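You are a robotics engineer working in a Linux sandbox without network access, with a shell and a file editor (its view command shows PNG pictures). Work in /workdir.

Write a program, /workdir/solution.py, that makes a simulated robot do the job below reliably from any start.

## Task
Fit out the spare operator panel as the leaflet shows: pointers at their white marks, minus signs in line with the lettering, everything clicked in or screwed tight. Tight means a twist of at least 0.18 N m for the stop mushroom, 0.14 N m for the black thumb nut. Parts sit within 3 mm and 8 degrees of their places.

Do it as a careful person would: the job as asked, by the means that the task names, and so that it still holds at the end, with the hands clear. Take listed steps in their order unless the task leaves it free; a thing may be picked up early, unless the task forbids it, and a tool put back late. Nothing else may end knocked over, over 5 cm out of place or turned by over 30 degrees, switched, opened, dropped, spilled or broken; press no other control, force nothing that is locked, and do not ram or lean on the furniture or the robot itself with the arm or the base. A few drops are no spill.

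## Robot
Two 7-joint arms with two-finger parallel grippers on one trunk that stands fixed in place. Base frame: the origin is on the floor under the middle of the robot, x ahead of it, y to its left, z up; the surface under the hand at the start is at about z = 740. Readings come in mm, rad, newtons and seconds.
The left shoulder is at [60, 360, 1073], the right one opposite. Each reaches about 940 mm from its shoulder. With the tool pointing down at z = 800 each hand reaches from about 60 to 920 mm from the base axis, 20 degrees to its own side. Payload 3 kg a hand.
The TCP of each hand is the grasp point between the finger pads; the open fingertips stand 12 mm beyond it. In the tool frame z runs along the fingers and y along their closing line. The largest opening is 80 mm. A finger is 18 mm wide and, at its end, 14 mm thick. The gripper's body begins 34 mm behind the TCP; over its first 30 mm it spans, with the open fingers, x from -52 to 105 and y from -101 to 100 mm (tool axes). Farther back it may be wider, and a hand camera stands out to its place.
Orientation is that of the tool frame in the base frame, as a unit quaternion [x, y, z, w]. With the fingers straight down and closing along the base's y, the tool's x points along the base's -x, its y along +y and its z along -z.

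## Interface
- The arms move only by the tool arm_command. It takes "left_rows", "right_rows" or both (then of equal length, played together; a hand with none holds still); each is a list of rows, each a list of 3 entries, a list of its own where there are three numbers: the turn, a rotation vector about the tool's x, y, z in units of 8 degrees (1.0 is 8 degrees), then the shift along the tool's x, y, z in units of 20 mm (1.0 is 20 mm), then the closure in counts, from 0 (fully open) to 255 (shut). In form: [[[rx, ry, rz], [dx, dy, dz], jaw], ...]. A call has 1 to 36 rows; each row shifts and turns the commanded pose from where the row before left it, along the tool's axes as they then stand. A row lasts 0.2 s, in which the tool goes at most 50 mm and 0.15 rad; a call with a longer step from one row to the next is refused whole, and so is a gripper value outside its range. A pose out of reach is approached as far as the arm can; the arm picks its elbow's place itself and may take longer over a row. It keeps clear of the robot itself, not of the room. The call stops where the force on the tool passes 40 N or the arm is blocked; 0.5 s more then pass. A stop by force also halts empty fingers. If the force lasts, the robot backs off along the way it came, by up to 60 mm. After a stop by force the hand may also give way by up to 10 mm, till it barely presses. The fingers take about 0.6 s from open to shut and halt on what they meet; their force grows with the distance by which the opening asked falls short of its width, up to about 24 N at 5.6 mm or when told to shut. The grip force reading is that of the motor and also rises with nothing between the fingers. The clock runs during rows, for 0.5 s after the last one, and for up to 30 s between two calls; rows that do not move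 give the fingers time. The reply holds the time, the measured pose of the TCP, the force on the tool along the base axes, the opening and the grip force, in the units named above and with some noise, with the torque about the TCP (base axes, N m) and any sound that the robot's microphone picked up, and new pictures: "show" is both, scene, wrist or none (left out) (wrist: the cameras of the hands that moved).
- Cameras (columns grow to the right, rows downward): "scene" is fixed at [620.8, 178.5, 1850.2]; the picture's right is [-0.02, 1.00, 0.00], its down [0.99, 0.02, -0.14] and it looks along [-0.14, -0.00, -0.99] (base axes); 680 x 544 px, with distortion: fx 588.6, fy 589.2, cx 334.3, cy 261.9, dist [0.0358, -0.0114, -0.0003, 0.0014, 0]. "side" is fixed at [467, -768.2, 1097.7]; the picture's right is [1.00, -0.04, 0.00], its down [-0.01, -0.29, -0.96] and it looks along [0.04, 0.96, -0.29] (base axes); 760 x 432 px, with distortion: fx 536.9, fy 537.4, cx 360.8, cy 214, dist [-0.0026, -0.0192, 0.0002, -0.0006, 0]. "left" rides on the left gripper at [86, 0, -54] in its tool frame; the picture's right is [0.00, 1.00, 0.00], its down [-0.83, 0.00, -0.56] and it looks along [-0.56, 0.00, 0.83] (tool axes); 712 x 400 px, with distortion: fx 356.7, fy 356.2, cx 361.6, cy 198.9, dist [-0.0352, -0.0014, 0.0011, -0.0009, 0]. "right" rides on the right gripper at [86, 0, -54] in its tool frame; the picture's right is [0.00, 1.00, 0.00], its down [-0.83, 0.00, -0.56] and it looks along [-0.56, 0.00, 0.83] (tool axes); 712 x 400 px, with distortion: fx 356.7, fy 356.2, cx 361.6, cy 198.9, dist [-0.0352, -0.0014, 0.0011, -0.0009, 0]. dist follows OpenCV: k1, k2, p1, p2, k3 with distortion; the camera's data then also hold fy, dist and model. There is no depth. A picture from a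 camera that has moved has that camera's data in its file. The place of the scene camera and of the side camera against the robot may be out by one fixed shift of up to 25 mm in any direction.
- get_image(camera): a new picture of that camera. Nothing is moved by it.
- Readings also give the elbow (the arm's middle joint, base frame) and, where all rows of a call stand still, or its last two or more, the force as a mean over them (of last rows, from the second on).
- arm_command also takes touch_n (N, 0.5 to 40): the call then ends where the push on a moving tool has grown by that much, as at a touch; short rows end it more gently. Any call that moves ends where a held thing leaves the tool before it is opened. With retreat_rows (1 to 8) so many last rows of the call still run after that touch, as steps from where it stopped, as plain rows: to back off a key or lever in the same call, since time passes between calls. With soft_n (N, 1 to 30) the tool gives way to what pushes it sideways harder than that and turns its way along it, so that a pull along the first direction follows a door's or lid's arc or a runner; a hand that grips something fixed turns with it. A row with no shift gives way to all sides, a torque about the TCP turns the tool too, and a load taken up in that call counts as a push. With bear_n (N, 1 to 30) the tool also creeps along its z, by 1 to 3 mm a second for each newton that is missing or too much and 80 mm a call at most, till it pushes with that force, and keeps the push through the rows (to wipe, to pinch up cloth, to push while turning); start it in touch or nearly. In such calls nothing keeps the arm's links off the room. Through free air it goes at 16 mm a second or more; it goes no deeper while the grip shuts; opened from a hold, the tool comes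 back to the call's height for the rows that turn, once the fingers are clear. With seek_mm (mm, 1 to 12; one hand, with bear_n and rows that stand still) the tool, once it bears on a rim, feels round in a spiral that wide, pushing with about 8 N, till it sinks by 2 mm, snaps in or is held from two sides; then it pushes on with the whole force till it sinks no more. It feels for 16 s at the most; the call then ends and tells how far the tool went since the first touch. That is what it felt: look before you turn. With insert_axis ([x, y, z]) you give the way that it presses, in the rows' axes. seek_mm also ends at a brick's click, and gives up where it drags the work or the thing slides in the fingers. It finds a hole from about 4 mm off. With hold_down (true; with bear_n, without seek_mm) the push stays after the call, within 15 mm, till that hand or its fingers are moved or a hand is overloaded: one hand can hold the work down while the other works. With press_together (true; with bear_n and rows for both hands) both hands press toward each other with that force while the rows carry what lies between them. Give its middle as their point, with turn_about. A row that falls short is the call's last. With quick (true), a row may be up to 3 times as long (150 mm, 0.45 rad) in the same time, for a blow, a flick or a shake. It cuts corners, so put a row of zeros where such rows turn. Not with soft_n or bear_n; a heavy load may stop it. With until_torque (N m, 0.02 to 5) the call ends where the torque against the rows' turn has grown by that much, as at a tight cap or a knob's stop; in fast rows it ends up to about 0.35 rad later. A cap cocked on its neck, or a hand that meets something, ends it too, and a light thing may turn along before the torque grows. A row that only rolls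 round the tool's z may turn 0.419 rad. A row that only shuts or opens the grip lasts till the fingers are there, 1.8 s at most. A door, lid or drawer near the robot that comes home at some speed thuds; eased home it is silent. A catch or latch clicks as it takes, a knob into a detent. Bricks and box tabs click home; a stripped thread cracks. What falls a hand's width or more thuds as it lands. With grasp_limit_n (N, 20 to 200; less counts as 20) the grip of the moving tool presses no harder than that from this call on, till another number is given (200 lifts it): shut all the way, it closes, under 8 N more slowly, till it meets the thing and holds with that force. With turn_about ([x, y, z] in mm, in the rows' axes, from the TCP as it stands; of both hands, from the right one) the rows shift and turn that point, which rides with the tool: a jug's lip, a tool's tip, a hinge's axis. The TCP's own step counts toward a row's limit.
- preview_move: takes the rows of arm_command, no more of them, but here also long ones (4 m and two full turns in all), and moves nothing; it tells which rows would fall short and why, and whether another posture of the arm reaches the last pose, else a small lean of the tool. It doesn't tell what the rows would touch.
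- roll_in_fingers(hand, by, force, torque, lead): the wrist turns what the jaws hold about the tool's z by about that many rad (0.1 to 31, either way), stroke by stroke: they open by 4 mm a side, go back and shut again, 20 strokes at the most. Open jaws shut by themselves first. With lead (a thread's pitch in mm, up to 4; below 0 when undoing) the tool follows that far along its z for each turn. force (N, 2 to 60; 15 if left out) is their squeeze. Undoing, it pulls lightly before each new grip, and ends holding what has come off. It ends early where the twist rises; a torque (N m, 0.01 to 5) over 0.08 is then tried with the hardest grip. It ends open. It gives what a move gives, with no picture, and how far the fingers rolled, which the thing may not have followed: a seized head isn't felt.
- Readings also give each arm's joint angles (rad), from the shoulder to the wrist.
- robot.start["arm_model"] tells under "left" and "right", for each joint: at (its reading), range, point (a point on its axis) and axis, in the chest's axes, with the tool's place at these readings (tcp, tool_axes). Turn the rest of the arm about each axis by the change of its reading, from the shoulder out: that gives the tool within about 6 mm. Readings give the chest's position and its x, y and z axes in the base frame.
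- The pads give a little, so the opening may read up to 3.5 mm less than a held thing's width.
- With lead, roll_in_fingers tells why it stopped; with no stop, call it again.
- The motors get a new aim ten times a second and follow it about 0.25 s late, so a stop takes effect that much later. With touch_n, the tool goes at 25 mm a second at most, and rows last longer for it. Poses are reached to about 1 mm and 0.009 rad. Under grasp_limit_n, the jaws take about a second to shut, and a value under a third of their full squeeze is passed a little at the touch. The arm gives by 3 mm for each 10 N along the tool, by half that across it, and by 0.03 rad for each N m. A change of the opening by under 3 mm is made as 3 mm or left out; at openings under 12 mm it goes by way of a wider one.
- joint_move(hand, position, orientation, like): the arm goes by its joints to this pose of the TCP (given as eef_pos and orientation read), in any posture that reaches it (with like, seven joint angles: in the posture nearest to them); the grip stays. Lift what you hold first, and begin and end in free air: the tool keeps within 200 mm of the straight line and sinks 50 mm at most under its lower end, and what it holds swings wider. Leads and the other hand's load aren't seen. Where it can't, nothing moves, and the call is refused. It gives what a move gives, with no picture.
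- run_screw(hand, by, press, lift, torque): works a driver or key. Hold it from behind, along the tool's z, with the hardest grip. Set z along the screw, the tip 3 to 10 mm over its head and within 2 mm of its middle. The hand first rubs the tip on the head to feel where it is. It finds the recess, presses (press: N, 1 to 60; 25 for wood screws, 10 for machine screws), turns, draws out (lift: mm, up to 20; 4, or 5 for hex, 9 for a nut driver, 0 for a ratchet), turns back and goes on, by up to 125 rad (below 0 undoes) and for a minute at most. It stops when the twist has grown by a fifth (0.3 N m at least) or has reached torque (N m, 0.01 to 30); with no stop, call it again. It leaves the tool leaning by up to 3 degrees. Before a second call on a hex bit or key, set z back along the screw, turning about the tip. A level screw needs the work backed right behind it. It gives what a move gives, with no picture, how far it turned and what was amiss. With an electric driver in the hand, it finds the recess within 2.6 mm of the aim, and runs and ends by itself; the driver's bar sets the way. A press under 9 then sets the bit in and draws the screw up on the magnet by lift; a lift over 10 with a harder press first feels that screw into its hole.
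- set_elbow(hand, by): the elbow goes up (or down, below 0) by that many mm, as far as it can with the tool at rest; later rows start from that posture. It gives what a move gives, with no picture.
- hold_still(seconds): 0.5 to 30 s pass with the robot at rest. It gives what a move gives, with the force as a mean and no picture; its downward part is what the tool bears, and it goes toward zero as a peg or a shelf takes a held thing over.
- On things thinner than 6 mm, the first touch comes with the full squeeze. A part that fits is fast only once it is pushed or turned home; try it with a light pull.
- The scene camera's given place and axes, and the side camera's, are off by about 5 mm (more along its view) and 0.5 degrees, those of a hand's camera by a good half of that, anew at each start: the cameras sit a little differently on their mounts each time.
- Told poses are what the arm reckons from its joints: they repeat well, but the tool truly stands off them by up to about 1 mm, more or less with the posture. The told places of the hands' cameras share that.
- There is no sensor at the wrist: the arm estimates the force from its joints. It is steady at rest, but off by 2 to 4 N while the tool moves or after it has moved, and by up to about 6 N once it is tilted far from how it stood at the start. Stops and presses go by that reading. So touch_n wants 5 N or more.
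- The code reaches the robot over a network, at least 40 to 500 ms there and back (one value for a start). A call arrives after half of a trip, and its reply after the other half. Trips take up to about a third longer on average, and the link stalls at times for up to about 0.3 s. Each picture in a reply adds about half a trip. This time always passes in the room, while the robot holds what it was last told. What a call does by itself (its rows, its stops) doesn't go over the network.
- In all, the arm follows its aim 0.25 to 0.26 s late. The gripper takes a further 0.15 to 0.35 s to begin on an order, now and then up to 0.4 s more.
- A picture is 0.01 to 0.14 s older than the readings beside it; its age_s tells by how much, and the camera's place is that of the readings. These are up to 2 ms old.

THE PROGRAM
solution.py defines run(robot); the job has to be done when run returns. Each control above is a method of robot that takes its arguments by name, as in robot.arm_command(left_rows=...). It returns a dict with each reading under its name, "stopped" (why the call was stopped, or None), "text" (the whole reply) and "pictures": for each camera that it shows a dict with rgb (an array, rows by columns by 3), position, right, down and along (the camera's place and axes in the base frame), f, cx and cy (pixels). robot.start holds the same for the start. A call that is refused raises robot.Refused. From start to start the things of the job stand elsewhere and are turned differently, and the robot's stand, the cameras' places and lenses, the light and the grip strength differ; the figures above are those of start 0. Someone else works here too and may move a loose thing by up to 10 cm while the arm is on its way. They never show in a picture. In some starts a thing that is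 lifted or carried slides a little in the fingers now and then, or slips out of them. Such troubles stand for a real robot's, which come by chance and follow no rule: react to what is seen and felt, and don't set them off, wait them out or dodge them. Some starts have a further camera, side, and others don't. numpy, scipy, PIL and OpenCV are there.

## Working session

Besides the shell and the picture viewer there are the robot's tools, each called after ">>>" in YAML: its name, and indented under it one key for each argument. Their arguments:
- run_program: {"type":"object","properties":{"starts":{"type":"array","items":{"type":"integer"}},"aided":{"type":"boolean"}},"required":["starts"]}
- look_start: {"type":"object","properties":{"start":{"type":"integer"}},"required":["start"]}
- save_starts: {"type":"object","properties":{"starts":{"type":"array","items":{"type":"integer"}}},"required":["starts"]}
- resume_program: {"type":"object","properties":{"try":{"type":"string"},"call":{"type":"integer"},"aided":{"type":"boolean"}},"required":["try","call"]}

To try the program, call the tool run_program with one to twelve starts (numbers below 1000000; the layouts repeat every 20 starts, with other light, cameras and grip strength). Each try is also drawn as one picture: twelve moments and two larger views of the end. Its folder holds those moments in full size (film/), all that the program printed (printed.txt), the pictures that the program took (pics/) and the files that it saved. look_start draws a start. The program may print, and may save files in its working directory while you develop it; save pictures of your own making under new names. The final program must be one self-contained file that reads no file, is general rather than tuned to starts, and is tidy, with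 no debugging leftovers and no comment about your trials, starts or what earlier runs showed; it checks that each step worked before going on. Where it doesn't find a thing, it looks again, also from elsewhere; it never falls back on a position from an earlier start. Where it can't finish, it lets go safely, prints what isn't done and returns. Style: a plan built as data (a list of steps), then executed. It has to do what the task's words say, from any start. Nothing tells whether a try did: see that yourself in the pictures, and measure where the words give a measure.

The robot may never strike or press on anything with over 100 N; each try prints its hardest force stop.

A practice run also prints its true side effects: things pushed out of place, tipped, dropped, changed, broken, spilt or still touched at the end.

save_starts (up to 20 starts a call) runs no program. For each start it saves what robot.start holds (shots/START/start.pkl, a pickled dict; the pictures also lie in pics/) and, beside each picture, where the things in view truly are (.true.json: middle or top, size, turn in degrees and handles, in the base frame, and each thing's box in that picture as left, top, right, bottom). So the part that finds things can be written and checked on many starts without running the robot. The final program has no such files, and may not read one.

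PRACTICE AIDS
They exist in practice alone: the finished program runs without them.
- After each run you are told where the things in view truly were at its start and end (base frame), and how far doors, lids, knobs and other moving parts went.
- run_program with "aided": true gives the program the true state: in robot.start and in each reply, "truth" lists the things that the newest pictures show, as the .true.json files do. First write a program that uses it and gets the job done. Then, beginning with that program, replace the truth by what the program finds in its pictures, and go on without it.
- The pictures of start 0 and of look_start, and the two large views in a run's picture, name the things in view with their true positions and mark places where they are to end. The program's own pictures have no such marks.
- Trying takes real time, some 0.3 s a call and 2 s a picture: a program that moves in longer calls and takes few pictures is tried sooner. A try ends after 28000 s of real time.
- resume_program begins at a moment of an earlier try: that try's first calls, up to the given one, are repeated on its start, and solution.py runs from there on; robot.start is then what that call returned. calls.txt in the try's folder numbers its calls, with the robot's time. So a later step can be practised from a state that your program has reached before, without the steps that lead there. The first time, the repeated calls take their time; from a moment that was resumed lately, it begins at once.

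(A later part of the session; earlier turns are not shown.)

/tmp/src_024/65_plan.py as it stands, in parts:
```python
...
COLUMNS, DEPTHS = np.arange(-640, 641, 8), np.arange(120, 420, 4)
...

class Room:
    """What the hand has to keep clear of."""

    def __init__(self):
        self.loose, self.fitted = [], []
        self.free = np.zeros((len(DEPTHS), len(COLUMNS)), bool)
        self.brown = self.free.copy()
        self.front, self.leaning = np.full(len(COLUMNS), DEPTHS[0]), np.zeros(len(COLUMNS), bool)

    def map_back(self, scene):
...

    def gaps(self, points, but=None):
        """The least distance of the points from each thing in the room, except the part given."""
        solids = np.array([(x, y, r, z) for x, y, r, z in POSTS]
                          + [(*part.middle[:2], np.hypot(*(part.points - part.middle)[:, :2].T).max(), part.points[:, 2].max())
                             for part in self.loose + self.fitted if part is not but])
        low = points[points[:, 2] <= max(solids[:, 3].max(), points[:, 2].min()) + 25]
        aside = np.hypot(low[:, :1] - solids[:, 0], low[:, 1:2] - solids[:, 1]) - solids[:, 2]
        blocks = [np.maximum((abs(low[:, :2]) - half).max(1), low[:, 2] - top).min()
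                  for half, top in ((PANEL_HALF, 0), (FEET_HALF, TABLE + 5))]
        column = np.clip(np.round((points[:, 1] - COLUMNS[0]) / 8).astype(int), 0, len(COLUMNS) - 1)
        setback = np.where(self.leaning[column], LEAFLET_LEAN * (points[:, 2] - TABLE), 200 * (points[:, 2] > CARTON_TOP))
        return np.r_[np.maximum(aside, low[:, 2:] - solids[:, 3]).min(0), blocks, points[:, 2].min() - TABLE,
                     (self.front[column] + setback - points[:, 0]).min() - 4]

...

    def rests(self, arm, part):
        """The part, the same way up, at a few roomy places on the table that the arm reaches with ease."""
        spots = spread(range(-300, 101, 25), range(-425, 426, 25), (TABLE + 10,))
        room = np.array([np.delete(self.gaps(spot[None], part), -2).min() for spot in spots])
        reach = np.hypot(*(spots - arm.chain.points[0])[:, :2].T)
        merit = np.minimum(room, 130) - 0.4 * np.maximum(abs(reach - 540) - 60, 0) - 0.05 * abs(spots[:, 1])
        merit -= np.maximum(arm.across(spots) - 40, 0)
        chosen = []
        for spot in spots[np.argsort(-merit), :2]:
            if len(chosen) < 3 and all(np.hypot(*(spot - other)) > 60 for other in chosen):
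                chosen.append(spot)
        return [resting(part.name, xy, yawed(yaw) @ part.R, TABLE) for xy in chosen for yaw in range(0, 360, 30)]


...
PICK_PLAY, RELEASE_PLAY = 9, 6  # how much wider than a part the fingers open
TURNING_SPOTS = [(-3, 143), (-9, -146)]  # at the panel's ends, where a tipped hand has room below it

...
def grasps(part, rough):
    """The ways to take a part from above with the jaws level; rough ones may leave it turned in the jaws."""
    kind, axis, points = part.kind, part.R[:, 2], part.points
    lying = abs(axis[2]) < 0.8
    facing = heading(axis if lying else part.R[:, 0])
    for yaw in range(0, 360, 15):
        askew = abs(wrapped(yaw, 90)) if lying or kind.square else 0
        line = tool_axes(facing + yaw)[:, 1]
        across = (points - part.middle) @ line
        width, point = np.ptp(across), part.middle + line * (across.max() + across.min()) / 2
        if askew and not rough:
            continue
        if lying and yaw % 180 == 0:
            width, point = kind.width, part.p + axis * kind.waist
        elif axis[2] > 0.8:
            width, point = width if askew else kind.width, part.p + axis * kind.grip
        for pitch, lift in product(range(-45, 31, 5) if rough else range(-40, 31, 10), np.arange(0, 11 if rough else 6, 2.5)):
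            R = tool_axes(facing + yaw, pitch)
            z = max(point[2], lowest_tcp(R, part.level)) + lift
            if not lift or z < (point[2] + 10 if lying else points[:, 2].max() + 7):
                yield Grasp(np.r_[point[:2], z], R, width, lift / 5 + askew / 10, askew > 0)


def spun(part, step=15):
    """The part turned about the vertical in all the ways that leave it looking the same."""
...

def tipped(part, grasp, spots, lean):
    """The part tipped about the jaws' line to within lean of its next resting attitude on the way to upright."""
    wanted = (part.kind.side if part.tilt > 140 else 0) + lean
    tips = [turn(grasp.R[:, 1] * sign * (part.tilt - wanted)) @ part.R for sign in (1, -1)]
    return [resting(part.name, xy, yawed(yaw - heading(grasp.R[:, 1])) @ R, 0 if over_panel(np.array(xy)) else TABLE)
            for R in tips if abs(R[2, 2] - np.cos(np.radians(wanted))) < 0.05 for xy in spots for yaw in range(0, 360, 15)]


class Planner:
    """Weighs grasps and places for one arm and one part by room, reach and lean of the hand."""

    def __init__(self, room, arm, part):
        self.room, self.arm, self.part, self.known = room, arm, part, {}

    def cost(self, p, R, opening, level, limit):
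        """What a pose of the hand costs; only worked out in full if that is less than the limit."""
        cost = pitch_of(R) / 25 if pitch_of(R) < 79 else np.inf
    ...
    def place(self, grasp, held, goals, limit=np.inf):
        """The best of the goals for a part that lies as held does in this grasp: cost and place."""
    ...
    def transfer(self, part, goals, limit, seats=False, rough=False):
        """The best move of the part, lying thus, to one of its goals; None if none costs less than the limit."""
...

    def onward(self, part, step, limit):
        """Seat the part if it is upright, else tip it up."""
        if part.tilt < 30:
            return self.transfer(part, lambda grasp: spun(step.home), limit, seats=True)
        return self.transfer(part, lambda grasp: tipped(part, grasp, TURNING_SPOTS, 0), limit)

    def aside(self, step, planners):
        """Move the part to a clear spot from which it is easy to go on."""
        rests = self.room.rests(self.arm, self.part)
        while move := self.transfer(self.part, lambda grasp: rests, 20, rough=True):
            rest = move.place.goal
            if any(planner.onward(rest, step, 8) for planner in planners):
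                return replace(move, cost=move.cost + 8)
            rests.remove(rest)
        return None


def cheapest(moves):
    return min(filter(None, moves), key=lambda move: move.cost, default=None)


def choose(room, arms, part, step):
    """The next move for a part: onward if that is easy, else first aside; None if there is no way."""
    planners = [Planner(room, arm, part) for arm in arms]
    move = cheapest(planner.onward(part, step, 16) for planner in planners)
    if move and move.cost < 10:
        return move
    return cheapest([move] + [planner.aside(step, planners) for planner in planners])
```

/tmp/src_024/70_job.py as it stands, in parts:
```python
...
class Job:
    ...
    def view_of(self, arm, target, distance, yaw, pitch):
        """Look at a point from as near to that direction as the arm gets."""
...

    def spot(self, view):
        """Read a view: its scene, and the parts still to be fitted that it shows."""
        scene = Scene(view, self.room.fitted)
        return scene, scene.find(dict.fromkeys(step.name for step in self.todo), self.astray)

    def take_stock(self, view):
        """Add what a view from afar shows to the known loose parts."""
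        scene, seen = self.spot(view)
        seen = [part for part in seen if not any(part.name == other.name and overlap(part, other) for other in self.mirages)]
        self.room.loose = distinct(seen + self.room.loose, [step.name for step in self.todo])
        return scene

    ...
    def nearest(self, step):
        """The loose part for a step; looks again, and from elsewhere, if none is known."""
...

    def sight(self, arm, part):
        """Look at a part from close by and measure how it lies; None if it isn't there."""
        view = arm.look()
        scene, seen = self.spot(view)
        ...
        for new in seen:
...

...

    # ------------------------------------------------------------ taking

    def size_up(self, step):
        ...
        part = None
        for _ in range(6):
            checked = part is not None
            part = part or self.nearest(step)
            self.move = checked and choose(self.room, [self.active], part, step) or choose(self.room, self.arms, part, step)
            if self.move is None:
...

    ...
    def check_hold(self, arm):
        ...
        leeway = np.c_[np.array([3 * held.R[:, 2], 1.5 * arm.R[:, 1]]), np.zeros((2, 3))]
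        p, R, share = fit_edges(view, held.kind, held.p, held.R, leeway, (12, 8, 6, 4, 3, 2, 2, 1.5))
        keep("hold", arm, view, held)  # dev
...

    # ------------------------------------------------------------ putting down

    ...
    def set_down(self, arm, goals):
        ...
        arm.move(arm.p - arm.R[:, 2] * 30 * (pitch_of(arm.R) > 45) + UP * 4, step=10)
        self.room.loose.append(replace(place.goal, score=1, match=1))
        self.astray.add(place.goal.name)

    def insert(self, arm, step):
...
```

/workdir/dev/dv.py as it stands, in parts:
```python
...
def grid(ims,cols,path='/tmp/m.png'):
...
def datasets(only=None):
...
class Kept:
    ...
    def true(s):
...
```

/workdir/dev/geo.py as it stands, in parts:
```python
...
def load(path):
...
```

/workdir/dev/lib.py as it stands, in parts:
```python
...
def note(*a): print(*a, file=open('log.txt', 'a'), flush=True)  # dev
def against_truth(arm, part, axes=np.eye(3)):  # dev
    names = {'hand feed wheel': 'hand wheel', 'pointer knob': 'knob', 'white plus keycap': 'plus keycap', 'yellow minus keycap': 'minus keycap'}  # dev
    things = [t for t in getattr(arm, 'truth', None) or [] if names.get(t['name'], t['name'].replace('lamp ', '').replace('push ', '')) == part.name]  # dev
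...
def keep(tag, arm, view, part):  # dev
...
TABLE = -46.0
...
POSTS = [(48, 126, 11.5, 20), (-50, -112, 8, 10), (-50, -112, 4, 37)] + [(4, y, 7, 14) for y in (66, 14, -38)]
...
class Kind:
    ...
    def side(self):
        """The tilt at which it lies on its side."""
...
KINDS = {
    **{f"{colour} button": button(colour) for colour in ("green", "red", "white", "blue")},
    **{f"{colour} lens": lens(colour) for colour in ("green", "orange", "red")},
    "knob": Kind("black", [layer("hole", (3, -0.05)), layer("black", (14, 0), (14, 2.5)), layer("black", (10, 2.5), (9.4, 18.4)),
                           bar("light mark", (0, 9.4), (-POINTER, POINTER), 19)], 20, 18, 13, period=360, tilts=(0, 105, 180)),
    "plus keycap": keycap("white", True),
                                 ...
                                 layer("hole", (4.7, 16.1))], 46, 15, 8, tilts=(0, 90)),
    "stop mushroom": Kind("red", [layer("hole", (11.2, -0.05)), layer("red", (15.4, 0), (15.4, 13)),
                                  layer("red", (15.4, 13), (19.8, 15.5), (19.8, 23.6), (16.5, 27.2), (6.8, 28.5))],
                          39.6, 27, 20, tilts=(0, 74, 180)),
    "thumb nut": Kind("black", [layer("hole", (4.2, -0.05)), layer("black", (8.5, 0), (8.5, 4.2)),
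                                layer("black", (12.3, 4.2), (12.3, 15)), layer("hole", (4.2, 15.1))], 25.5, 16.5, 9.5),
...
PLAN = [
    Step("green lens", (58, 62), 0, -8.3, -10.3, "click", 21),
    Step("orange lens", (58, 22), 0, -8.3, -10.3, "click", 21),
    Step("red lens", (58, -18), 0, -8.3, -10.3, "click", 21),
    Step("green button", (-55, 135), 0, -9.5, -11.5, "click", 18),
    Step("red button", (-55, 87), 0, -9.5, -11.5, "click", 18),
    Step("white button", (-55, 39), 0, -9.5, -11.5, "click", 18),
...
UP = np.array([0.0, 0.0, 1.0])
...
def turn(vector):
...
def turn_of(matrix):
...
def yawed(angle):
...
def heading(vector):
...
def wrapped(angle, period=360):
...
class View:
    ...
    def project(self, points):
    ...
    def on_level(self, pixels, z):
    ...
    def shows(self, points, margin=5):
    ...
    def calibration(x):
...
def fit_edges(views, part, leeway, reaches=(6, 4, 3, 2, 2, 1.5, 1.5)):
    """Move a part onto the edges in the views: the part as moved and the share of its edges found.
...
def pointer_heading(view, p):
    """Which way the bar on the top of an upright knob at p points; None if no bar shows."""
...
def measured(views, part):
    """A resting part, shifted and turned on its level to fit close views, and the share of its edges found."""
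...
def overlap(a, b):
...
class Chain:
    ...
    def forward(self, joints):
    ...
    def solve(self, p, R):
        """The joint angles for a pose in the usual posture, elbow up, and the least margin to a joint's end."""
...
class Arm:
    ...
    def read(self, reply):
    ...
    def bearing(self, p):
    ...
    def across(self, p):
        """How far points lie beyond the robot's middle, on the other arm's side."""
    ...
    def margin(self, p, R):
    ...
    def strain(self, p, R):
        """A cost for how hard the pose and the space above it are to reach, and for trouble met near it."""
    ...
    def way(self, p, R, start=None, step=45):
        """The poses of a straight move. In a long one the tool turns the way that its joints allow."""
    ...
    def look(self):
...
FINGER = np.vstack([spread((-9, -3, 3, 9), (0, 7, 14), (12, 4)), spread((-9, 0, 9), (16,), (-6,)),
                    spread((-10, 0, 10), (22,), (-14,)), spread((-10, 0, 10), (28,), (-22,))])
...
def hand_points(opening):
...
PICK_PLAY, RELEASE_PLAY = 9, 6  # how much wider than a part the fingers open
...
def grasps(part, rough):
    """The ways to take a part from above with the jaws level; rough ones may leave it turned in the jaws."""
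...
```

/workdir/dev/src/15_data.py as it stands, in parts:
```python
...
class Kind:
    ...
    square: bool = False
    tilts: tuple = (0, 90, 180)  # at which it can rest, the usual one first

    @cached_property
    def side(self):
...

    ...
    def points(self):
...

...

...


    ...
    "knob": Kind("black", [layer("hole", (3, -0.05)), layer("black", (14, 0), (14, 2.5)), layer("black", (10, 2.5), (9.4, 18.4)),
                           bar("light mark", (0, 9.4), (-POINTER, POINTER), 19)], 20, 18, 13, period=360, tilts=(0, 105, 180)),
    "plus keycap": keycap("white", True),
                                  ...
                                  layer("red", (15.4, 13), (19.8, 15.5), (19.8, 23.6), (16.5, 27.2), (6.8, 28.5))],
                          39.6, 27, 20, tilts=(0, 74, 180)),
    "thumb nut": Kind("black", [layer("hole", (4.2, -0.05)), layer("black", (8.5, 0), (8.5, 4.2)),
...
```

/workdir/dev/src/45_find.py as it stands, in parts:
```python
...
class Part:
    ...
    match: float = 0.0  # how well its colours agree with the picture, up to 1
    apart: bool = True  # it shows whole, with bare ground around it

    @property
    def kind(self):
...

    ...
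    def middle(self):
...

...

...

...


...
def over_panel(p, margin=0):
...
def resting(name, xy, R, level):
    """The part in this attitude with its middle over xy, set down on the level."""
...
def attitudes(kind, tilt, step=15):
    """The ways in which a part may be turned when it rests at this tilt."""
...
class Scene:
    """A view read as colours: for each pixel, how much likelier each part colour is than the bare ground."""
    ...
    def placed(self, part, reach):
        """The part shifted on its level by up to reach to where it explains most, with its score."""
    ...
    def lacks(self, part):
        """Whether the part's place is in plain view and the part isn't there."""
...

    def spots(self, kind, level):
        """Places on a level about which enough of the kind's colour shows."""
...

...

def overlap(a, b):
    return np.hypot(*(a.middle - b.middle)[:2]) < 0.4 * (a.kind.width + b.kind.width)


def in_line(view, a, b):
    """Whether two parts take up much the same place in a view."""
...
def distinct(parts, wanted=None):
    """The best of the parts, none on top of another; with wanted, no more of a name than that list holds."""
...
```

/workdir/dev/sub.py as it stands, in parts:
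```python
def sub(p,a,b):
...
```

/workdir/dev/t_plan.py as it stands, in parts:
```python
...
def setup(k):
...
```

```bash
cd /workdir/dev; export OMP_NUM_THREADS=1 OPENBLAS_NUM_THREADS=1; python - <<'E'
from sub import sub
def between(f,a,b,new):
    p='src/'+f; s=open(p).read(); i=s.index(a); j=s.index(b,i) if b else len(s); open(p,'w').write(s[:i]+new+s[j:])
sub('45_find.py','''    apart: bool = True  # it shows whole, with bare ground around it
''','''    apart: bool = True  # it shows whole, with bare ground around it
    proof: float = 1.25  # the agreement, up to 2, that a close look has to show for it to be believed
''')
between('45_find.py','    def spots(','def overlap','''    def spots(self, colour, width, level):
        """Places on a level about which enough of a colour shows for a thing of that width."""
        size = int(width * self.scale) | 1
        share = cv2.blur(np.maximum(self.evidence[colour], 0) * self.heeded[level], (size, size))
        share = cv2.GaussianBlur(share, (0, 0), size / 8)
        peaks = np.argwhere((share > 0.13) & (share == cv2.dilate(share, np.ones((size, size)))))
        places = [self.view.on_level(peak[::-1], level + 13)[:2] for peak in peaks[np.argsort(-share[tuple(peaks.T)])]]
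        return [xy for xy in places if over_panel(xy) == (level == 0)][:12]

    def find(self, name, astray):
        """What may be parts of that name. One that is astray may lie anywhere and any way up."""
        kind, found = KINDS[name], []
        colours = dict.fromkeys(colour for colour, _ in kind.shape if colour in (kind.colour, "black" * astray))
        ways = [R for tilt in kind.tilts[:None if astray else 1] for R in attitudes(kind, tilt)]
        for level, colour in product((TABLE, 0) if astray else (TABLE,), colours):
            for xy in self.spots(colour, kind.width, level):
                part = max((self.placed(resting(name, xy, R, level), 10) for R in ways), key=lambda part: part.score)
                if part.match > 0.35 and part.apart:
                    found.append(replace(part, proof=np.inf) if astray else part)
        return found


def located(scenes, part, tilt):
    """The part as the scenes show it near its place if it rests at that tilt, and the agreement of edges and colours."""
    def tried(R):
        tries = [scene.placed(resting(part.name, part.middle[:2], R, part.level), 12) for scene in scenes]
        return judged(replace(tries[0], p=np.average([t.p for t in tries], 0, [max(t.score, 1) for t in tries])))

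    def judged(guess):
        tries = [scene.placed(guess, 1) for scene in scenes]
        return replace(guess, score=np.mean([t.score for t in tries]), match=np.mean([t.match for t in tries]), proof=part.proof)

    best = max(map(tried, attitudes(part.kind, tilt, 10)), key=lambda guess: guess.score)
    best, share = measured([scene.view for scene in scenes], best)
    best = judged(best)
    return best, share + best.match


''')
between('70_job.py','    def spot(','    def take_stock','''    def spot(self, view):
        """Read a view: its scene, and what may be parts that are still to be fitted."""
        scene = Scene(view, self.room.fitted)
        seen = [part for name in dict.fromkeys(step.name for step in self.todo) for part in scene.find(name, name in self.astray)]
        return scene, [part for part in seen if self.room.holds(part)]

''')
between('70_job.py','    def sight(','    # ------------------------------------------------------------ taking','''    def examine(self, part):
        """Tell which way up a part lies, from slanting views from three sides."""
        arm = min(self.arms, key=lambda arm: arm.across(part.middle) - 100 * (arm is self.active))
        views = [self.view_of(arm, part.middle, 180 - part.level, arm.bearing(part.p) + swivel, 5) for swivel in (-75, 0, 75)]
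        for view in views: keep("oblique", arm, view, part)  # dev
        scenes = [Scene(view, self.room.fitted) for view in views]
        ways = [located(scenes, part, tilt) for tilt in part.kind.tilts]
        most = max(1, *(seen.score for seen, _ in ways))
        seen, agreement = max(ways, key=lambda way: way[1] + 0.5 * way[0].score / most + 0.1 * (way is ways[0]))
        note("   examine", seen.middle, "tilt %.0f:" % seen.tilt, ["%.0f %.2f %.2f" % (s.tilt, a, s.score / most) for s, a in ways], against_truth(arm, seen))  # dev
        self.room.loose.remove(part)
        if agreement < 0.95:
            self.mirages.append(part)
        else:
            self.room.loose.append(replace(seen, proof=0.8))

    def sight(self, arm, part):
        """Look at a part from close by: the part as it lies, or None if it isn't there as thought."""
        view = arm.look()
        scene, seen = self.spot(view)
        seen = distinct([new for new in seen if view.shows(new.points, 12).all()])
        known = [other for other in self.room.loose if other is not part and not scene.lacks(other)]
        here, agreement = located([scene], part, round(part.tilt))
        keep("sight", arm, view, here)  # dev
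        note("   sight", here.middle, "tilt %.0f agreement %.2f match %.2f n %d" % (here.tilt, agreement, here.match, len(known) + 1), against_truth(arm, here))  # dev
        if agreement < part.proof:
            here.proof = np.inf
        if here.match > 0.35:
            known.append(here)
        else:
            self.mirages.append(part)
        for new in seen:
            if not any(in_line(view, new, other) for other in known + self.room.fitted):
                known.append(new)
        self.room.loose = known
        return here if here in known and agreement >= part.proof else None

    def agreement(self, view, part):
        """Fit a part to a close view: the part as seen, and how well its edges and colours agree, up to 2."""
        seen, share = measured([view], part)
        match = Scene(view, self.room.fitted, part.p[:2]).placed(seen, 1).match
        note("   agree", seen.p - part.p, "turn %.1f share %.2f match %.2f" % (turn_of(seen.R @ part.R.T)[2], share, match), against_truth(self.active, seen))  # dev
        return seen, share + match if np.linalg.norm(seen.p - part.p) < 4 else 0

''')
sub('70_job.py','''        for _ in range(6):
            checked = part is not None
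            part = part or self.nearest(step)
''','''        for _ in range(9):
            checked = part is not None
            part = part or self.nearest(step)
            if part.proof == np.inf:
                part = self.examine(part)
                continue
''')
between('70_job.py','        p, R, share = fit_edges(view, held.kind','    # ------------------------------------------------------------ putting','''        seen, share = fit_edges([view], held, leeway, (12, 8, 6, 4, 3, 2, 2, 1.5))
        keep("hold", arm, view, held)  # dev
        note("   hold", (seen.middle - held.middle) @ arm.R, "share %.2f w %.1f" % (share, arm.opening), against_truth(arm, held, arm.R))  # dev
        held = seen if share > 0.4 else held
        if held.name == "knob" and held.tilt < 10 and (yaw := pointer_heading(view, held.p)) is not None:
            turned = wrapped(yaw - heading(held.R[:, 0]))
            held.R = yawed(turned if abs(turned) > 3.5 else 0) @ held.R
        arm.hold = Part(held.name, (held.p - arm.p) @ arm.R, arm.R.T @ held.R)

''')
sub('65_plan.py','''        self.front, self.leaning = np.full(len(COLUMNS), DEPTHS[0]), np.zeros(len(COLUMNS), bool)
''','''        self.front, self.leaning = None, None
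''')
sub('65_plan.py','''    def gaps(self''','''    def holds(self, part):
        """Whether a part lies in front of the things at the back, as the leaflet's pictures of parts don't."""
        return self.front is None or part.middle[0] < self.front[column_of(part.middle)]

    def gaps(self''')
E
grep -n "front" src/*.py | cut -c1-170
```

```text
src/65_plan.py:33:        self.front, self.leaning = None, None
src/65_plan.py:51:        self.front = minimum_filter1d(DEPTHS[first], 3)
src/65_plan.py:55:        """Whether a part lies in front of the things at the back, as the leaflet's pictures of parts don't."""
src/65_plan.py:56:        return self.front is None or part.middle[0] < self.front[column_of(part.middle)]
src/65_plan.py:70:                     (self.front[column] + setback - points[:, 0]).min() - 4]
```

```bash
cd /workdir/dev; export OMP_NUM_THREADS=1 OPENBLAS_NUM_THREADS=1; cat >> sub.py <<'E'
def between(f,a,b,new):
    p='/workdir/dev/src/'+f; s=open(p).read(); i=s.index(a); j=s.index(b,i) if b else len(s); open(p,'w').write(s[:i]+new+s[j:])
E
python - <<'E'
from sub import *
sub('65_plan.py','''        self.front, self.leaning = None, None
''','''        self.front, self.leaning = np.full(len(COLUMNS), DEPTHS[0]), np.zeros(len(COLUMNS), bool)
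''')
sub('65_plan.py',"return self.front is None or","return not self.free.any() or")
sub('65_plan.py','''        column = np.clip(np.round((points[:, 1] - COLUMNS[0]) / 8).astype(int), 0, len(COLUMNS) - 1)
''','''        column = column_of(points)
''')
sub('65_plan.py','''class Room:''','''def column_of(points):
    return np.clip(np.round((points[..., 1] - COLUMNS[0]) / 8).astype(int), 0, len(COLUMNS) - 1)


class Room:''')
sub('65_plan.py','''    def rests(self, arm, part):
        """The part, the same way up, at a few roomy places on the table that the arm reaches with ease."""''','''    def clearings(self, arm, part):
        """A few roomy places on the table that the arm reaches with ease.""" ''' .rstrip())
sub('65_plan.py','''        return [resting(part.name, xy, yawed(yaw) @ part.R, TABLE) for xy in chosen for yaw in range(0, 360, 30)]
''','''        return chosen

    def rests(self, arm, part):
        """The part, the same way up, in those places."""
        return [resting(part.name, xy, yawed(yaw) @ part.R, TABLE) for xy in self.clearings(arm, part) for yaw in range(0, 360, 30)]
''')
sub('65_plan.py',"range(-45, 31, 5) if rough else range(-40, 31, 10)","range(-50, 31, 5 if rough else 10)")
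between('65_plan.py','def tipped(','class Planner','''def tipped(part, grasp, spots, lean):
    """The part tipped about the jaws' line to within lean of its next resting attitude on the way to upright."""
    wanted = (part.kind.side if part.tilt > 140 else 0) + lean
    tips = [turn(grasp.R[:, 1] * sign * (part.tilt - wanted)) for sign in (1, -1)]
    return [resting(part.name, xy, yawed(yaw - heading(grasp.R[:, 1])) @ tip @ part.R, 0 if over_panel(xy) else TABLE)
            for tip in tips if abs((tip @ part.R)[2, 2] - np.cos(np.radians(wanted))) < 0.01
            for xy in spots if over_panel(xy) or -0.6 < (tip @ grasp.R)[2, 0] < 0.83 for yaw in range(0, 360, 15)]


''')
sub('65_plan.py',"TURNING_SPOTS = [(-3, 143), (-9, -146)]","TURNING_SPOTS = np.array([(-3, 143), (-9, -146)])")
between('65_plan.py','    def onward(',None,'''    def onward(self, part, step, limit):
        """Seat the part if it is upright, else tip it up: all the way, or so far that it falls into place."""
        if part.tilt < 30:
            return self.transfer(part, lambda grasp: spun(step.home), limit, seats=True)
        move = self.transfer(part, lambda grasp: tipped(part, grasp, TURNING_SPOTS, 0), limit)
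        if move or limit <= EASY:
            return move
        spots = [*TURNING_SPOTS, *self.room.clearings(self.arm, self.part)]
        return self.transfer(part, lambda grasp: tipped(part, grasp, spots, part.kind.lean), limit)

    def aside(self, step, planners, limit):
        """Move the part to a clear spot from which it costs less than the limit to go on."""
        rests = self.room.rests(self.arm, self.part)
        while move := self.transfer(self.part, lambda grasp: rests, 20, rough=True):
            rest = move.place.goal
            if any(planner.onward(rest, step, limit) for planner in planners):
                return replace(move, cost=move.cost + limit)
            rests.remove(rest)
        return None


def cheapest(moves):
    return min(filter(None, moves), key=lambda move: move.cost, default=None)


def choose(room, arms, part, step):
    """The next move for a part: onward if that is easy, else first aside; None if there is no way."""
    planners = [Planner(room, arm, part) for arm in arms]
    move = cheapest(planner.onward(part, step, HARD) for planner in planners)
    for limit in (EASY, HARD - 3):
        if not move or move.cost > limit + 2:
            move = cheapest([move] + [planner.aside(step, planners, limit) for planner in planners])
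    return move
''')
sub('65_plan.py',"TURNING_SPOTS = np","EASY, HARD = 8, 16  # costs of a move\nTURNING_SPOTS = np")
sub('15_data.py','''the usual one first
''','''the usual one first
    lean: float = 12    # if it is let go this far from such a tilt, it falls back to it
''')
sub('15_data.py',"20, 18, 13, period=360, tilts=(0, 105, 180)),","\n                 20, 18, 15, period=360, tilts=(0, 105, 180), lean=25),")
sub('15_data.py',"19)], \n","19)],\n")
sub('15_data.py',"tilts=(0, 74, 180)),","tilts=(0, 74, 180), lean=25),")
sub('70_job.py','''        known = [other for other in self.room.loose if other is not part and not scene.lacks(other)]
''','''        known = [next((new for new in seen if new.name == other.name and overlap(new, other)), other)
                 for other in self.room.loose if other is not part and not scene.lacks(other)]
''')
sub('70_job.py','''        self.room.loose.append(replace(place.goal, score=1, match=1))
        self.astray.add(place.goal.name)
''','''        part = replace(place.goal, score=1, match=1)
        self.room.loose.append(part if round(part.tilt) in part.kind.tilts else replace(part, proof=np.inf))
        self.astray.add(part.name)
''')
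E
./build.sh; cat t_plan.py t_none.py
```

```text
from dv import *
from multiprocessing import Pool
import os
cv2.setNumThreads(1)
class Rb: pass
def setup(k):
    d=next(datasets([k])); rb=Rb(); rb.start=pickle.load(open('../shots/%d/start.pkl'%k,'rb'))
    arms=[Arm(rb,s) for s in ('left','right')]
    for a in arms: a.adopt(d['C'][a.side])
    room=Room(); S=[Scene(v) for v in d['V']]
    if not os.path.exists('/tmp/inv%d.pkl'%k): pickle.dump([(f.name,f.p,f.R) for f in distinct([f for s in S for f in s.find(KINDS)],[s.name for s in PLAN])],open('/tmp/inv%d.pkl'%k,'wb'))
    room.loose=[Part(*a) for a in pickle.load(open('/tmp/inv%d.pkl'%k,'rb'))]
    for s in S: room.map_back(s)
    return d,arms,room
def one(k):
    d,arms,room=setup(k); out='%d n%d:'%(k,len(room.loose)); tmax=0
    U,V=np.meshgrid(np.arange(400,60,-4.),np.arange(720,-720,-4.),indexing='ij'); P=np.stack([U,V,0*U-46],-1); acc=np.zeros(U.shape+(3,),np.uint8)
    for i in (3,7,0,4): v=d['V'][i]; m=v.shows(P); acc[m]=v.sample(v.rgb,P)[m]
    for y,f,l in zip(COLUMNS,room.front,room.leaning): cv2.circle(acc,(int((720-y)/4),int((400-f)/4)),1,(0,255,0) if l else (255,0,0),-1)
    for step in PLAN:
        for it in range(4):
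            t=time.time(); part=min([p for p in room.loose if p.name==step.name],key=lambda p:np.linalg.norm(p.p-step.home.p))
            m=choose(room,arms,part,step); tmax=max(tmax,time.time()-t)
            cost,g,arm,pl=(m.cost,m.grasp,m.arm,m.place) if m else (np.inf,0,0,0)
            if cost==np.inf: out+=' [%s NONE %s]'%(step.name,part.middle.round()[:2]); room.loose.remove(part); break
            room.loose.remove(part)
            seated=np.allclose(pl.goal.p,step.home.p)
            if pl.goal.level<0: out+=' [%s MOVE %s%s c%.0f p%.0f w%.0f d%.1f]'%(step.name,part.middle[:2].round().astype(int).tolist(),arm.side[0],cost,pitch_of(g.R),g.width,g.doubt)
            elif not seated: out+=' tip%s%.0f/%.0f'%(arm.side[0],pitch_of(pl.R),cost)
            elif pitch_of(g.R)>1 or cost>4: out+=' (%s c%.1f p%.0f s%.1f)'%(step.name,cost,pitch_of(g.R),pl.short)
            if seated: room.fitted.append(step.home); break
            room.loose.append(pl.goal)
    return out+' t%.1f'%tmax,acc
if __name__=='__main__':
    R=Pool(2).map(one,list(map(int,sys.argv[1:])) or range(20),1)
    for r in R: print(r[0])
    grid([r[1] for r in R],4)
from t_plan import *
ims=[]
for k,name in [(6,'green lens'),(7,'red lens'),(9,'orange lens'),(14,'orange lens'),(16,'orange lens'),(18,'red lens'),(15,'hand wheel'),(19,'plus keycap')]:
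    d,arms,room=setup(k)
    i=[s.name for s in PLAN].index(name)
    for s in PLAN[:i]:
        room.loose.remove(next(p for p in room.loose if p.name==s.name)); room.fitted.append(s.home)
    part=max([p for p in room.loose if p.name==name],key=lambda p:p.p[0] if name!='plus keycap' else -abs(p.p[0]-117))
    print(k,name,part.middle.round(),'axis %.0f'%heading(part.R[:,2]),'yaw %.0f'%heading(part.R[:,0]),'front',room.front[np.argmin(abs(COLUMNS-part.p[1]))], 'origin',arms[0].calibration.origin.round())
    rows=[]
    for g in grasps(part):
        f=FINGER+[0,(g.width+PICK_PLAY)/2,0]; P=np.vstack([f,f*[1,-1,1],HAND_BODY])@g.R.T+g.p
        tips=np.arange(len(P))<2*len(f); P[tips,2]=np.maximum(P[tips,2],TABLE+7)
        gp=room.gaps(P,part); names=['post%d'%i for i in range(len(POSTS))]+[p.name for p in room.loose+room.fitted if p is not part]+['panel','feet','table','back']
        m=[min(a.margin(g.p,g.R),a.margin(g.p+100*UP,g.R)) for a in arms]
        rows.append((min(gp.min(),max(m)*100),'   yaw %.0f pitch %.0f w%.0f gap %.1f %s margins %.2f %.2f'%(heading(-g.R[:,0]*[1,1,0]) if 1 else 0,-np.degrees(np.arcsin(g.R[2,0])),g.width,gp.min(),names[gp.argmin()],*m)))
    for r in sorted(rows,key=lambda r:-r[0])[:4]: print(r[1])
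    U,V=np.meshgrid(np.arange(130,-130,-1.)+part.middle[0],np.arange(150,-150,-1.)+part.middle[1],indexing='ij'); P=np.stack([U,V,0*U-36],-1)
    v=max(d['V'],key=lambda v:v.shows(P).mean()+v.shows(part.middle[None])[0]); ims.append(v.sample(v.rgb,P))
grid(ims,4)
```

```bash
cd /workdir/dev; export OMP_NUM_THREADS=1 OPENBLAS_NUM_THREADS=1; sed -i 's/for f in s.find(KINDS)\]/for n in KINDS for f in s.find(n,False)]/' t_plan.py; rm -f /tmp/inv*.pkl; cat > t_tip.py <<'E'
from t_plan import *
def stage(k,name):
    d,arms,room=setup(k); i=[s.name for s in PLAN].index(name)
    for s in PLAN[:i]:
        room.loose.remove(next(p for p in room.loose if p.name==s.name)); room.fitted.append(s.home)
    return arms,room,PLAN[i]
def case(a):
    k,name,tilt,seed=a; rng=np.random.default_rng(seed); arms,room,step=stage(k,name)
    old=next(p for p in room.loose if p.name==name); room.loose.remove(old)
    while True:
        xy=old.middle[:2]+rng.uniform(0,1)*(np.array(step.xy)-old.middle[:2])+rng.normal(0,40,2)
        level=0 if over_panel(xy,-12) else TABLE
        part=resting(name,xy,yawed(rng.uniform(0,360))@turn([0,tilt,0]),level)
        g=room.gaps(part.points+[0,0,1])
        if np.delete(g,[-2]+([-4] if level==0 else [])).min()>0.5: break
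    room.loose.append(part); out='%d %s %d at %s:'%(k,name,tilt,part.middle.round().astype(int).tolist()); t=time.time()
    for it in range(6):
        m=choose(room,arms,part,step)
        if not m: out+=' NONE'; break
        sp=lambda R:-np.degrees(np.arcsin(R[2,0]))
        out+=' [%s c%.0f %.0f>%.0f %s%.0f]'%(m.arm.side[0],m.cost,sp(m.grasp.R),sp(m.place.R),'T' if m.place.goal.level else 'P',m.place.goal.tilt)
        if m.seats: break
        room.loose.remove(part); g=m.place.goal; tl=min(g.kind.tilts,key=lambda t:abs(t-g.tilt+8))
        part=resting(name,g.middle[:2],yawed(heading(g.R[:,2]))@turn([0,tl,0]),g.level) if round(g.tilt) not in g.kind.tilts else g
        room.loose.append(part)
    return out+' t%.0f'%(time.time()-t)
if __name__=='__main__':
    A=[(n,t) for n in ('red button','knob','minus keycap','stop mushroom','thumb nut','red lens') for t in KINDS[n].tilts for _ in range(2)]
    s0=int(sys.argv[1])
    for r in Pool(2).imap(case,[((i*7+s0)%20,n,t,i+100*s0) for i,(n,t) in enumerate(A)]): print(r,flush=True)
E
time timeout 570 python t_tip.py 0
```

```text
0 red button 0 at [-148, 112, -33]: [l c2 -0>-0 P0] t3
7 red button 0 at [-54, 58, 13]: [l c1 -0>-0 P0] t1
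14 red button 69 at [-136, 68, -32]: [r c8 -0>-69 P0] [r c2 -0>-0 P0] t2
1 red button 69 at [131, 236, -32]: [l c5 -40>29 P0] [l c1 -0>0 P0] t3
8 red button 90 at [11, 122, 15]: [l c10 -0>0 T90] [r c6 -40>50 P0] [r c1 -0>0 P0] t7
15 red button 90 at [194, 291, -31]: [l c13 -30>-30 T90] [l c6 20>-70 P0] [l c1 -0>-0 P0] t12
2 red button 180 at [-34, -75, 13]: [r c6 20>-70 P90] [r c7 -20>58 P12] [r c1 -0>-0 P0] t9
9 red button 180 at [-71, 199, -33]: [l c7 30>-60 P90] [r c7 20>-70 P0] [r c1 -0>-0 P0] t6
16 knob 0 at [-177, 44, -36]: [r c2 -0>-0 P0] t1
3 knob 0 at [30, 9, 10]: [l c2 -0>-0 P0] t1
10 knob 105 at [-22, 44, 12]: [r c7 10>-70 P25] [r c2 -0>-0 P0] t2
17 knob 105 at [-83, 200, -34]: [l c11 5>5 T105] [l c7 30>-75 P0] [l c2 -0>-0 P0] t5
4 knob 180 at [16, -153, 10]: [r c5 -0>-75 P105] [l c6 10>-70 P25] [l c2 -0>-0 P0] t11
11 knob 180 at [-113, 153, -36]: [l c7 -40>35 P105] [l c5 10>-70 P25] [l c2 -0>-0 P0] t5
18 minus keycap 0 at [110, -162, -36]: [r c2 -0>-0 P0] t0
5 minus keycap 0 at [115, -117, -36]: [r c5 -10>-10 P0] t0
12 minus keycap 90 at [48, -115, 10]: NONE t3
19 minus keycap 90 at [122, -175, -36]: [r c7 20>-70 P0] [r c1 -0>0 P0] t1
6 minus keycap 180 at [76, -308, -36]: [r c8 20>-70 P90] [r c5 -0>-78 P12] [r c1 -0>-0 P0] t2
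13 minus keycap 180 at [40, -270, -36]: [r c6 10>-68 P102] [r c6 -0>-78 P12] [r c1 -0>-0 P0] t3
0 stop mushroom 0 at [163, 120, -32]: [l c1 -0>-0 P0] t1
7 stop mushroom 0 at [131, 85, -32]: [l c1 -0>-0 P0] t1
14 stop mushroom 74 at [70, 237, -27]: [l c9 -20>54 P0] [l c1 -0>0 P0] t2
1 stop mushroom 74 at [-81, 224, -27]: [l c5 -40>34 P0] [l c1 -0>0 P0] t2
8 stop mushroom 180 at [73, 241, -32]: [l c9 -50>56 P74] [l c5 -20>54 P0] [l c1 -0>-0 P0] t8
15 stop mushroom 180 at [49, 355, -32]: [l c10 -50>56 P74] [l c6 -20>54 P0] [l c1 -0>0 P0] t14
2 thumb nut 0 at [-227, -143, -38]: [r c2 -0>-0 P0] t2
9 thumb nut 0 at [-168, -132, -38]: [r c2 -0>-0 P0] t2
16 thumb nut 90 at [-18, -151, 12]: [r c15 -0>0 T90] [r c10 20>-70 P0] [r c3 -0>-0 P0] t78
3 thumb nut 90 at [133, -318, -34]: [r c10 20>-70 P0] [r c3 -0>-0 P0] t3
10 thumb nut 180 at [133, -221, -38]: [r c7 20>-70 P90] [r c10 10>-68 P12] [r c3 -0>-0 P0] t8
17 thumb nut 180 at [-172, -110, -38]: [r c8 -40>50 P90] [r c10 10>-68 P12] [r c3 -0>-0 P0] t9
4 red lens 94 at [8, 220, -35]: [l c15 -5>-5 T94] [l c6 -40>54 P0] [l c1 -0>-0 P0] t9
11 red lens 94 at [56, 197, -35]: [l c6 -40>54 P0] [l c1 -0>-0 P0] t2
18 red lens 0 at [114, 83, -32]: [l c2 -10>-10 P0] t1
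5 red lens 0 at [62, 284, -32]: [l c2 -0>-0 P0] t2
12 red lens 180 at [-111, 150, -32]: [r c7 10>-76 P94] [l c8 20>-74 P0] [r c1 -0>0 P0] t5
19 red lens 180 at [119, 162, -32]: [l c13 -0>-0 T180] [l c8 20>-66 P94] [r c6 20>-74 P0] [r c1 -0>-0 P0] t21
real	3m15.947s
user	6m21.421s
sys	0m0.718s
```

```bash
cd /workdir/dev; export OMP_NUM_THREADS=1 OPENBLAS_NUM_THREADS=1; cat > a.py <<'E'
from t_tip import *
arms,room,step=stage(15,'hand wheel'); part=next(p for p in room.loose if p.name=='hand wheel')
print(part.middle,'front',room.front[column_of(part.middle)],arms[0].calibration.origin,[(p.name,p.middle.round()) for p in room.loose])
rows=[]
for g in grasps(part,True):
    P=hand_points(g.width+PICK_PLAY)@g.R.T+g.p; tips=np.s_[:2*len(FINGER),2]; P[tips]=np.maximum(P[tips],TABLE+7)
    gp=room.gaps(P,part); names=['post%d'%i for i in range(len(POSTS))]+[p.name for p in room.loose+room.fitted if p is not part]+['panel','feet','table','back']
    rows.append((gp.min(),g,names[gp.argmin()],names[np.argsort(gp)[1]],np.sort(gp)[1]))
for r in sorted(rows,key=lambda r:-r[0])[:12]:
    g=r[1]; print('yaw %.0f pitch %.0f z %.1f gap %.1f %s, %s %.1f'%(heading(g.R[:,1])-90,-np.degrees(np.arcsin(g.R[2,0])),g.p[2],r[0],*r[2:]),['%.2f %.1f'%(a.margin(g.p,g.R),a.strain(g.p,g.R)) for a in arms])
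d=next(datasets([15])); ims=[]
for v in d['V']:
    if v.shows(part.middle[None],30)[0]:
        m=v.rgb.copy()
        for y,f in zip(COLUMNS,room.front): cv2.circle(m,tuple(v.project([f,y,TABLE]).astype(int).tolist()),1,(255,0,0),-1)
        ims.append(m)
grid(ims[:2],2)
E
python a.py
```

```text
[ 170.46 -143.61  -37.95] front 264 [725.83  48.52 785.98] [('stop mushroom', array([ 49., 425., -32.])), ('hand wheel', array([ 170., -144.,  -38.])), ('thumb nut', array([  60., -355.,  -38.]))]
yaw 15 pitch -0 z -23.5 gap 10.5 table, plus keycap 12.6 ['-1.00 inf', '-1.00 inf']
yaw 30 pitch -0 z -23.5 gap 10.5 table, panel 12.1 ['-1.00 inf', '-1.00 inf']
yaw -225 pitch -0 z -23.5 gap 10.5 table, panel 14.9 ['-1.00 inf', '-1.00 inf']
yaw -210 pitch -0 z -23.5 gap 10.5 table, panel 23.5 ['-1.00 inf', '-1.00 inf']
yaw -195 pitch -0 z -23.5 gap 10.5 table, back 23.0 ['-1.00 inf', '-1.00 inf']
yaw -180 pitch -0 z -23.5 gap 10.5 table, back 21.4 ['-1.00 inf', '-1.00 inf']
yaw -165 pitch -0 z -23.5 gap 10.5 table, back 21.8 ['-1.00 inf', '-1.00 inf']
yaw -150 pitch -0 z -23.5 gap 10.5 table, panel 12.1 ['-1.00 inf', '-1.00 inf']
yaw 0 pitch -5 z -23.5 gap 9.8 table, plus keycap 14.3 ['-1.00 inf', '-1.00 inf']
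yaw 15 pitch -5 z -23.5 gap 9.8 table, plus keycap 17.1 ['-1.00 inf', '-1.00 inf']
yaw 30 pitch -5 z -23.5 gap 9.8 table, panel 14.5 ['-1.00 inf', '-1.00 inf']
yaw -225 pitch -5 z -23.5 gap 9.8 table, panel 12.7 ['-1.00 inf', '-1.00 inf']
```

View /tmp/m.png

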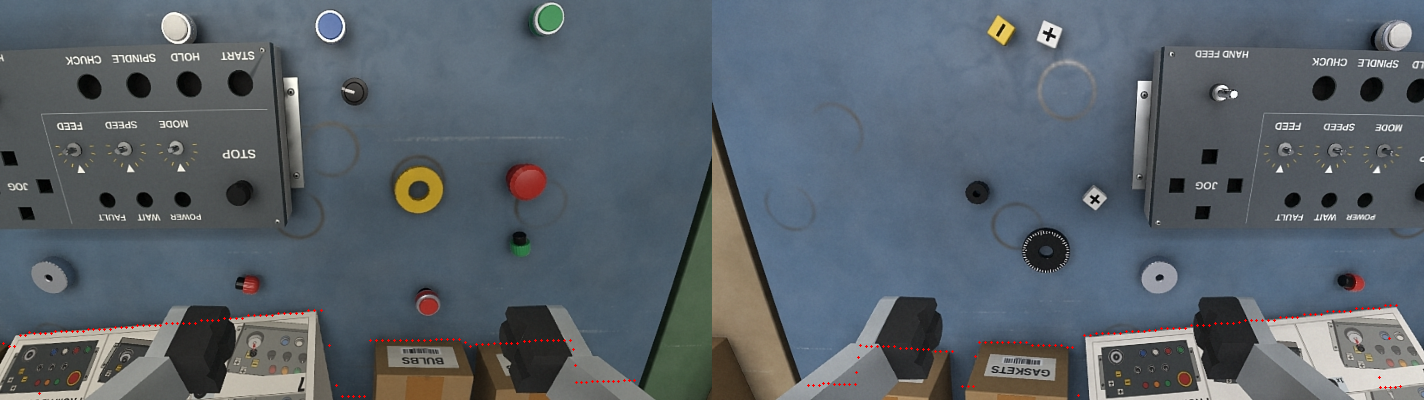

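```bash
cd /workdir/dev; export OMP_NUM_THREADS=1 OPENBLAS_NUM_THREADS=1; cat > a.py <<'E'
from t_tip import *
arms,room,step=stage(15,'hand wheel'); part=next(p for p in room.loose if p.name=='hand wheel')
rows=[]; a=arms[1]; print(a.chain.limits.T, np.array(a.robot.start['arm_model']['right']['range']).T)
for g in grasps(part,True):
    P=hand_points(g.width+PICK_PLAY)@g.R.T+g.p; tips=np.s_[:2*len(FINGER),2]; P[tips]=np.maximum(P[tips],TABLE+7)
    gp=room.gaps(P,part); names=['post%d'%i for i in range(len(POSTS))]+[p.name for p in room.loose+room.fitted if p is not part]+['panel','feet','table','back']
    if gp.min()>-6:
        j,m=a.chain.solve(g.p,g.R); rows.append((gp.min(),g,names[gp.argmin()],m,j,a.margin(g.p+100*UP,g.R),np.linalg.norm(a.chain.forward(j)[0]-g.p)))
for r in sorted([r for r in rows if r[3]>0],key=lambda r:-r[0])[:8]+sorted([r for r in rows if r[3]<0 and r[0]>2],key=lambda r:r[6])[:8]:
    g=r[1]; print('yaw %.0f pitch %.0f z %.1f gap %.1f %s margin %.2f'%(heading(g.R[:,1])-90,-np.degrees(np.arcsin(g.R[2,0])),g.p[2],r[0],*r[2:4]),r[4],'%.2f off %.1f'%r[5:])
for k in range(20):
    T=json.load(open('/workdir/shots/%d/pics/000_scene.true.json'%k))['things']
    t=max(T,key=lambda t:np.hypot(t['centre'][0]-60,abs(t['centre'][1])-360)); print(k,'%.0f'%np.hypot(t['centre'][0]-60,abs(t['centre'][1])-360),end='; ')
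E
python a.py
```

```text
[[-2.86 -1.73 -1.3   0.55 -2.86  0.05 -3.65]
 [ 2.86  1.73  1.3   3.04  2.86  3.12  2.08]] [[-2.86 -1.73 -2.86  0.1  -2.86 -0.58 -3.65]
 [ 2.86  1.73  2.86  3.04  2.86  3.12  2.08]]
yaw -165 pitch -30 z -24.3 gap 2.0 panel margin 0.05 [ 0.32  1.49 -0.02  0.6  -0.03  0.53 -3.05] 0.38 off 0.2
yaw -165 pitch -30 z -29.3 gap 0.4 panel margin 0.01 [ 0.32  1.52 -0.02  0.56 -0.03  0.54 -3.05] 0.38 off 0.4
yaw -165 pitch -30 z -26.8 gap 0.4 panel margin 0.03 [ 0.32  1.5  -0.02  0.58 -0.03  0.53 -3.05] 0.38 off 0.3
yaw -180 pitch -35 z -24.2 gap -0.5 panel margin 0.15 [ 0.38  1.45 -0.14  0.7  -0.21  0.43 -2.57] 0.39 off 0.0
yaw -165 pitch -35 z -24.2 gap -1.6 panel margin 0.22 [ 0.32  1.42 -0.03  0.77 -0.04  0.34 -3.04] 0.31 off 0.0
yaw -180 pitch -35 z -29.2 gap -2.0 panel margin 0.12 [ 0.38  1.48 -0.14  0.67 -0.21  0.44 -2.57] 0.39 off 0.1
yaw -180 pitch -35 z -26.7 gap -2.0 panel margin 0.14 [ 0.38  1.46 -0.14  0.69 -0.21  0.43 -2.57] 0.39 off 0.0
yaw -165 pitch -35 z -26.7 gap -3.0 panel margin 0.21 [ 0.32  1.43 -0.03  0.76 -0.04  0.34 -3.04] 0.31 off 0.0
yaw -180 pitch -25 z -24.5 gap 7.0 table margin -1.00 [ 0.35  1.47 -0.07  0.58 -0.13  0.7  -2.7 ] 0.15 off 12.7
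yaw -165 pitch -20 z -24.8 gap 7.0 table margin -1.00 [ 0.31  1.46 -0.01  0.58 -0.02  0.76 -3.07] -1.00 off 18.4
yaw -195 pitch -25 z -24.5 gap 5.0 panel margin -1.00 [ 0.38  1.47 -0.11  0.57 -0.21  0.76 -2.36] -1.00 off 18.5
yaw -165 pitch -20 z -27.3 gap 7.0 table margin -1.00 [ 0.31  1.47 -0.01  0.56 -0.02  0.76 -3.07] -1.00 off 18.7
yaw -195 pitch -25 z -27.0 gap 5.0 panel margin -1.00 [ 0.38  1.48 -0.11  0.56 -0.21  0.77 -2.36] -1.00 off 18.8
yaw -150 pitch -20 z -24.8 gap 2.3 panel margin -1.00 [ 0.29  1.47  0.04  0.56  0.06  0.78 -3.41] -1.00 off 19.2
yaw -165 pitch -20 z -29.8 gap 7.0 table margin -1.00 [ 0.31  1.48 -0.01  0.55 -0.02  0.76 -3.07] -1.00 off 19.8
yaw -195 pitch -25 z -29.5 gap 3.5 panel margin -1.00 [ 0.38  1.49 -0.12  0.55 -0.2   0.77 -2.36] -1.00 off 21.5
0 763; 1 815; 2 801; 3 748; 4 712; 5 759; 6 791; 7 731; 8 763; 9 731; 10 806; 11 761; 12 741; 13 781; 14 745; 15 876; 16 741; 17 802; 18 801; 19 795; 
```

>>> save_starts:
  starts: [115,135,1015,50015,101,1001,777,999999]

```text
shots/115: start.pkl, pics/000_scene.true.json, pics/000_right.true.json, pics/000_left.true.json, pics/000_side.true.json
shots/135: start.pkl, pics/000_scene.true.json, pics/000_right.true.json, pics/000_left.true.json, pics/000_side.true.json
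shots/1015: start.pkl, pics/000_scene.true.json, pics/000_right.true.json, pics/000_left.true.json, pics/000_side.true.json
shots/50015: start.pkl, pics/000_scene.true.json, pics/000_right.true.json, pics/000_left.true.json, pics/000_side.true.json
shots/101: start.pkl, pics/000_scene.true.json, pics/000_right.true.json, pics/000_left.true.json, pics/000_side.true.json
shots/1001: start.pkl, pics/000_scene.true.json, pics/000_right.true.json, pics/000_left.true.json, pics/000_side.true.json
shots/777: start.pkl, pics/000_scene.true.json, pics/000_right.true.json, pics/000_left.true.json, pics/000_side.true.json
shots/999999: start.pkl, pics/000_scene.true.json, pics/000_right.true.json, pics/000_left.true.json, pics/000_side.true.json
```

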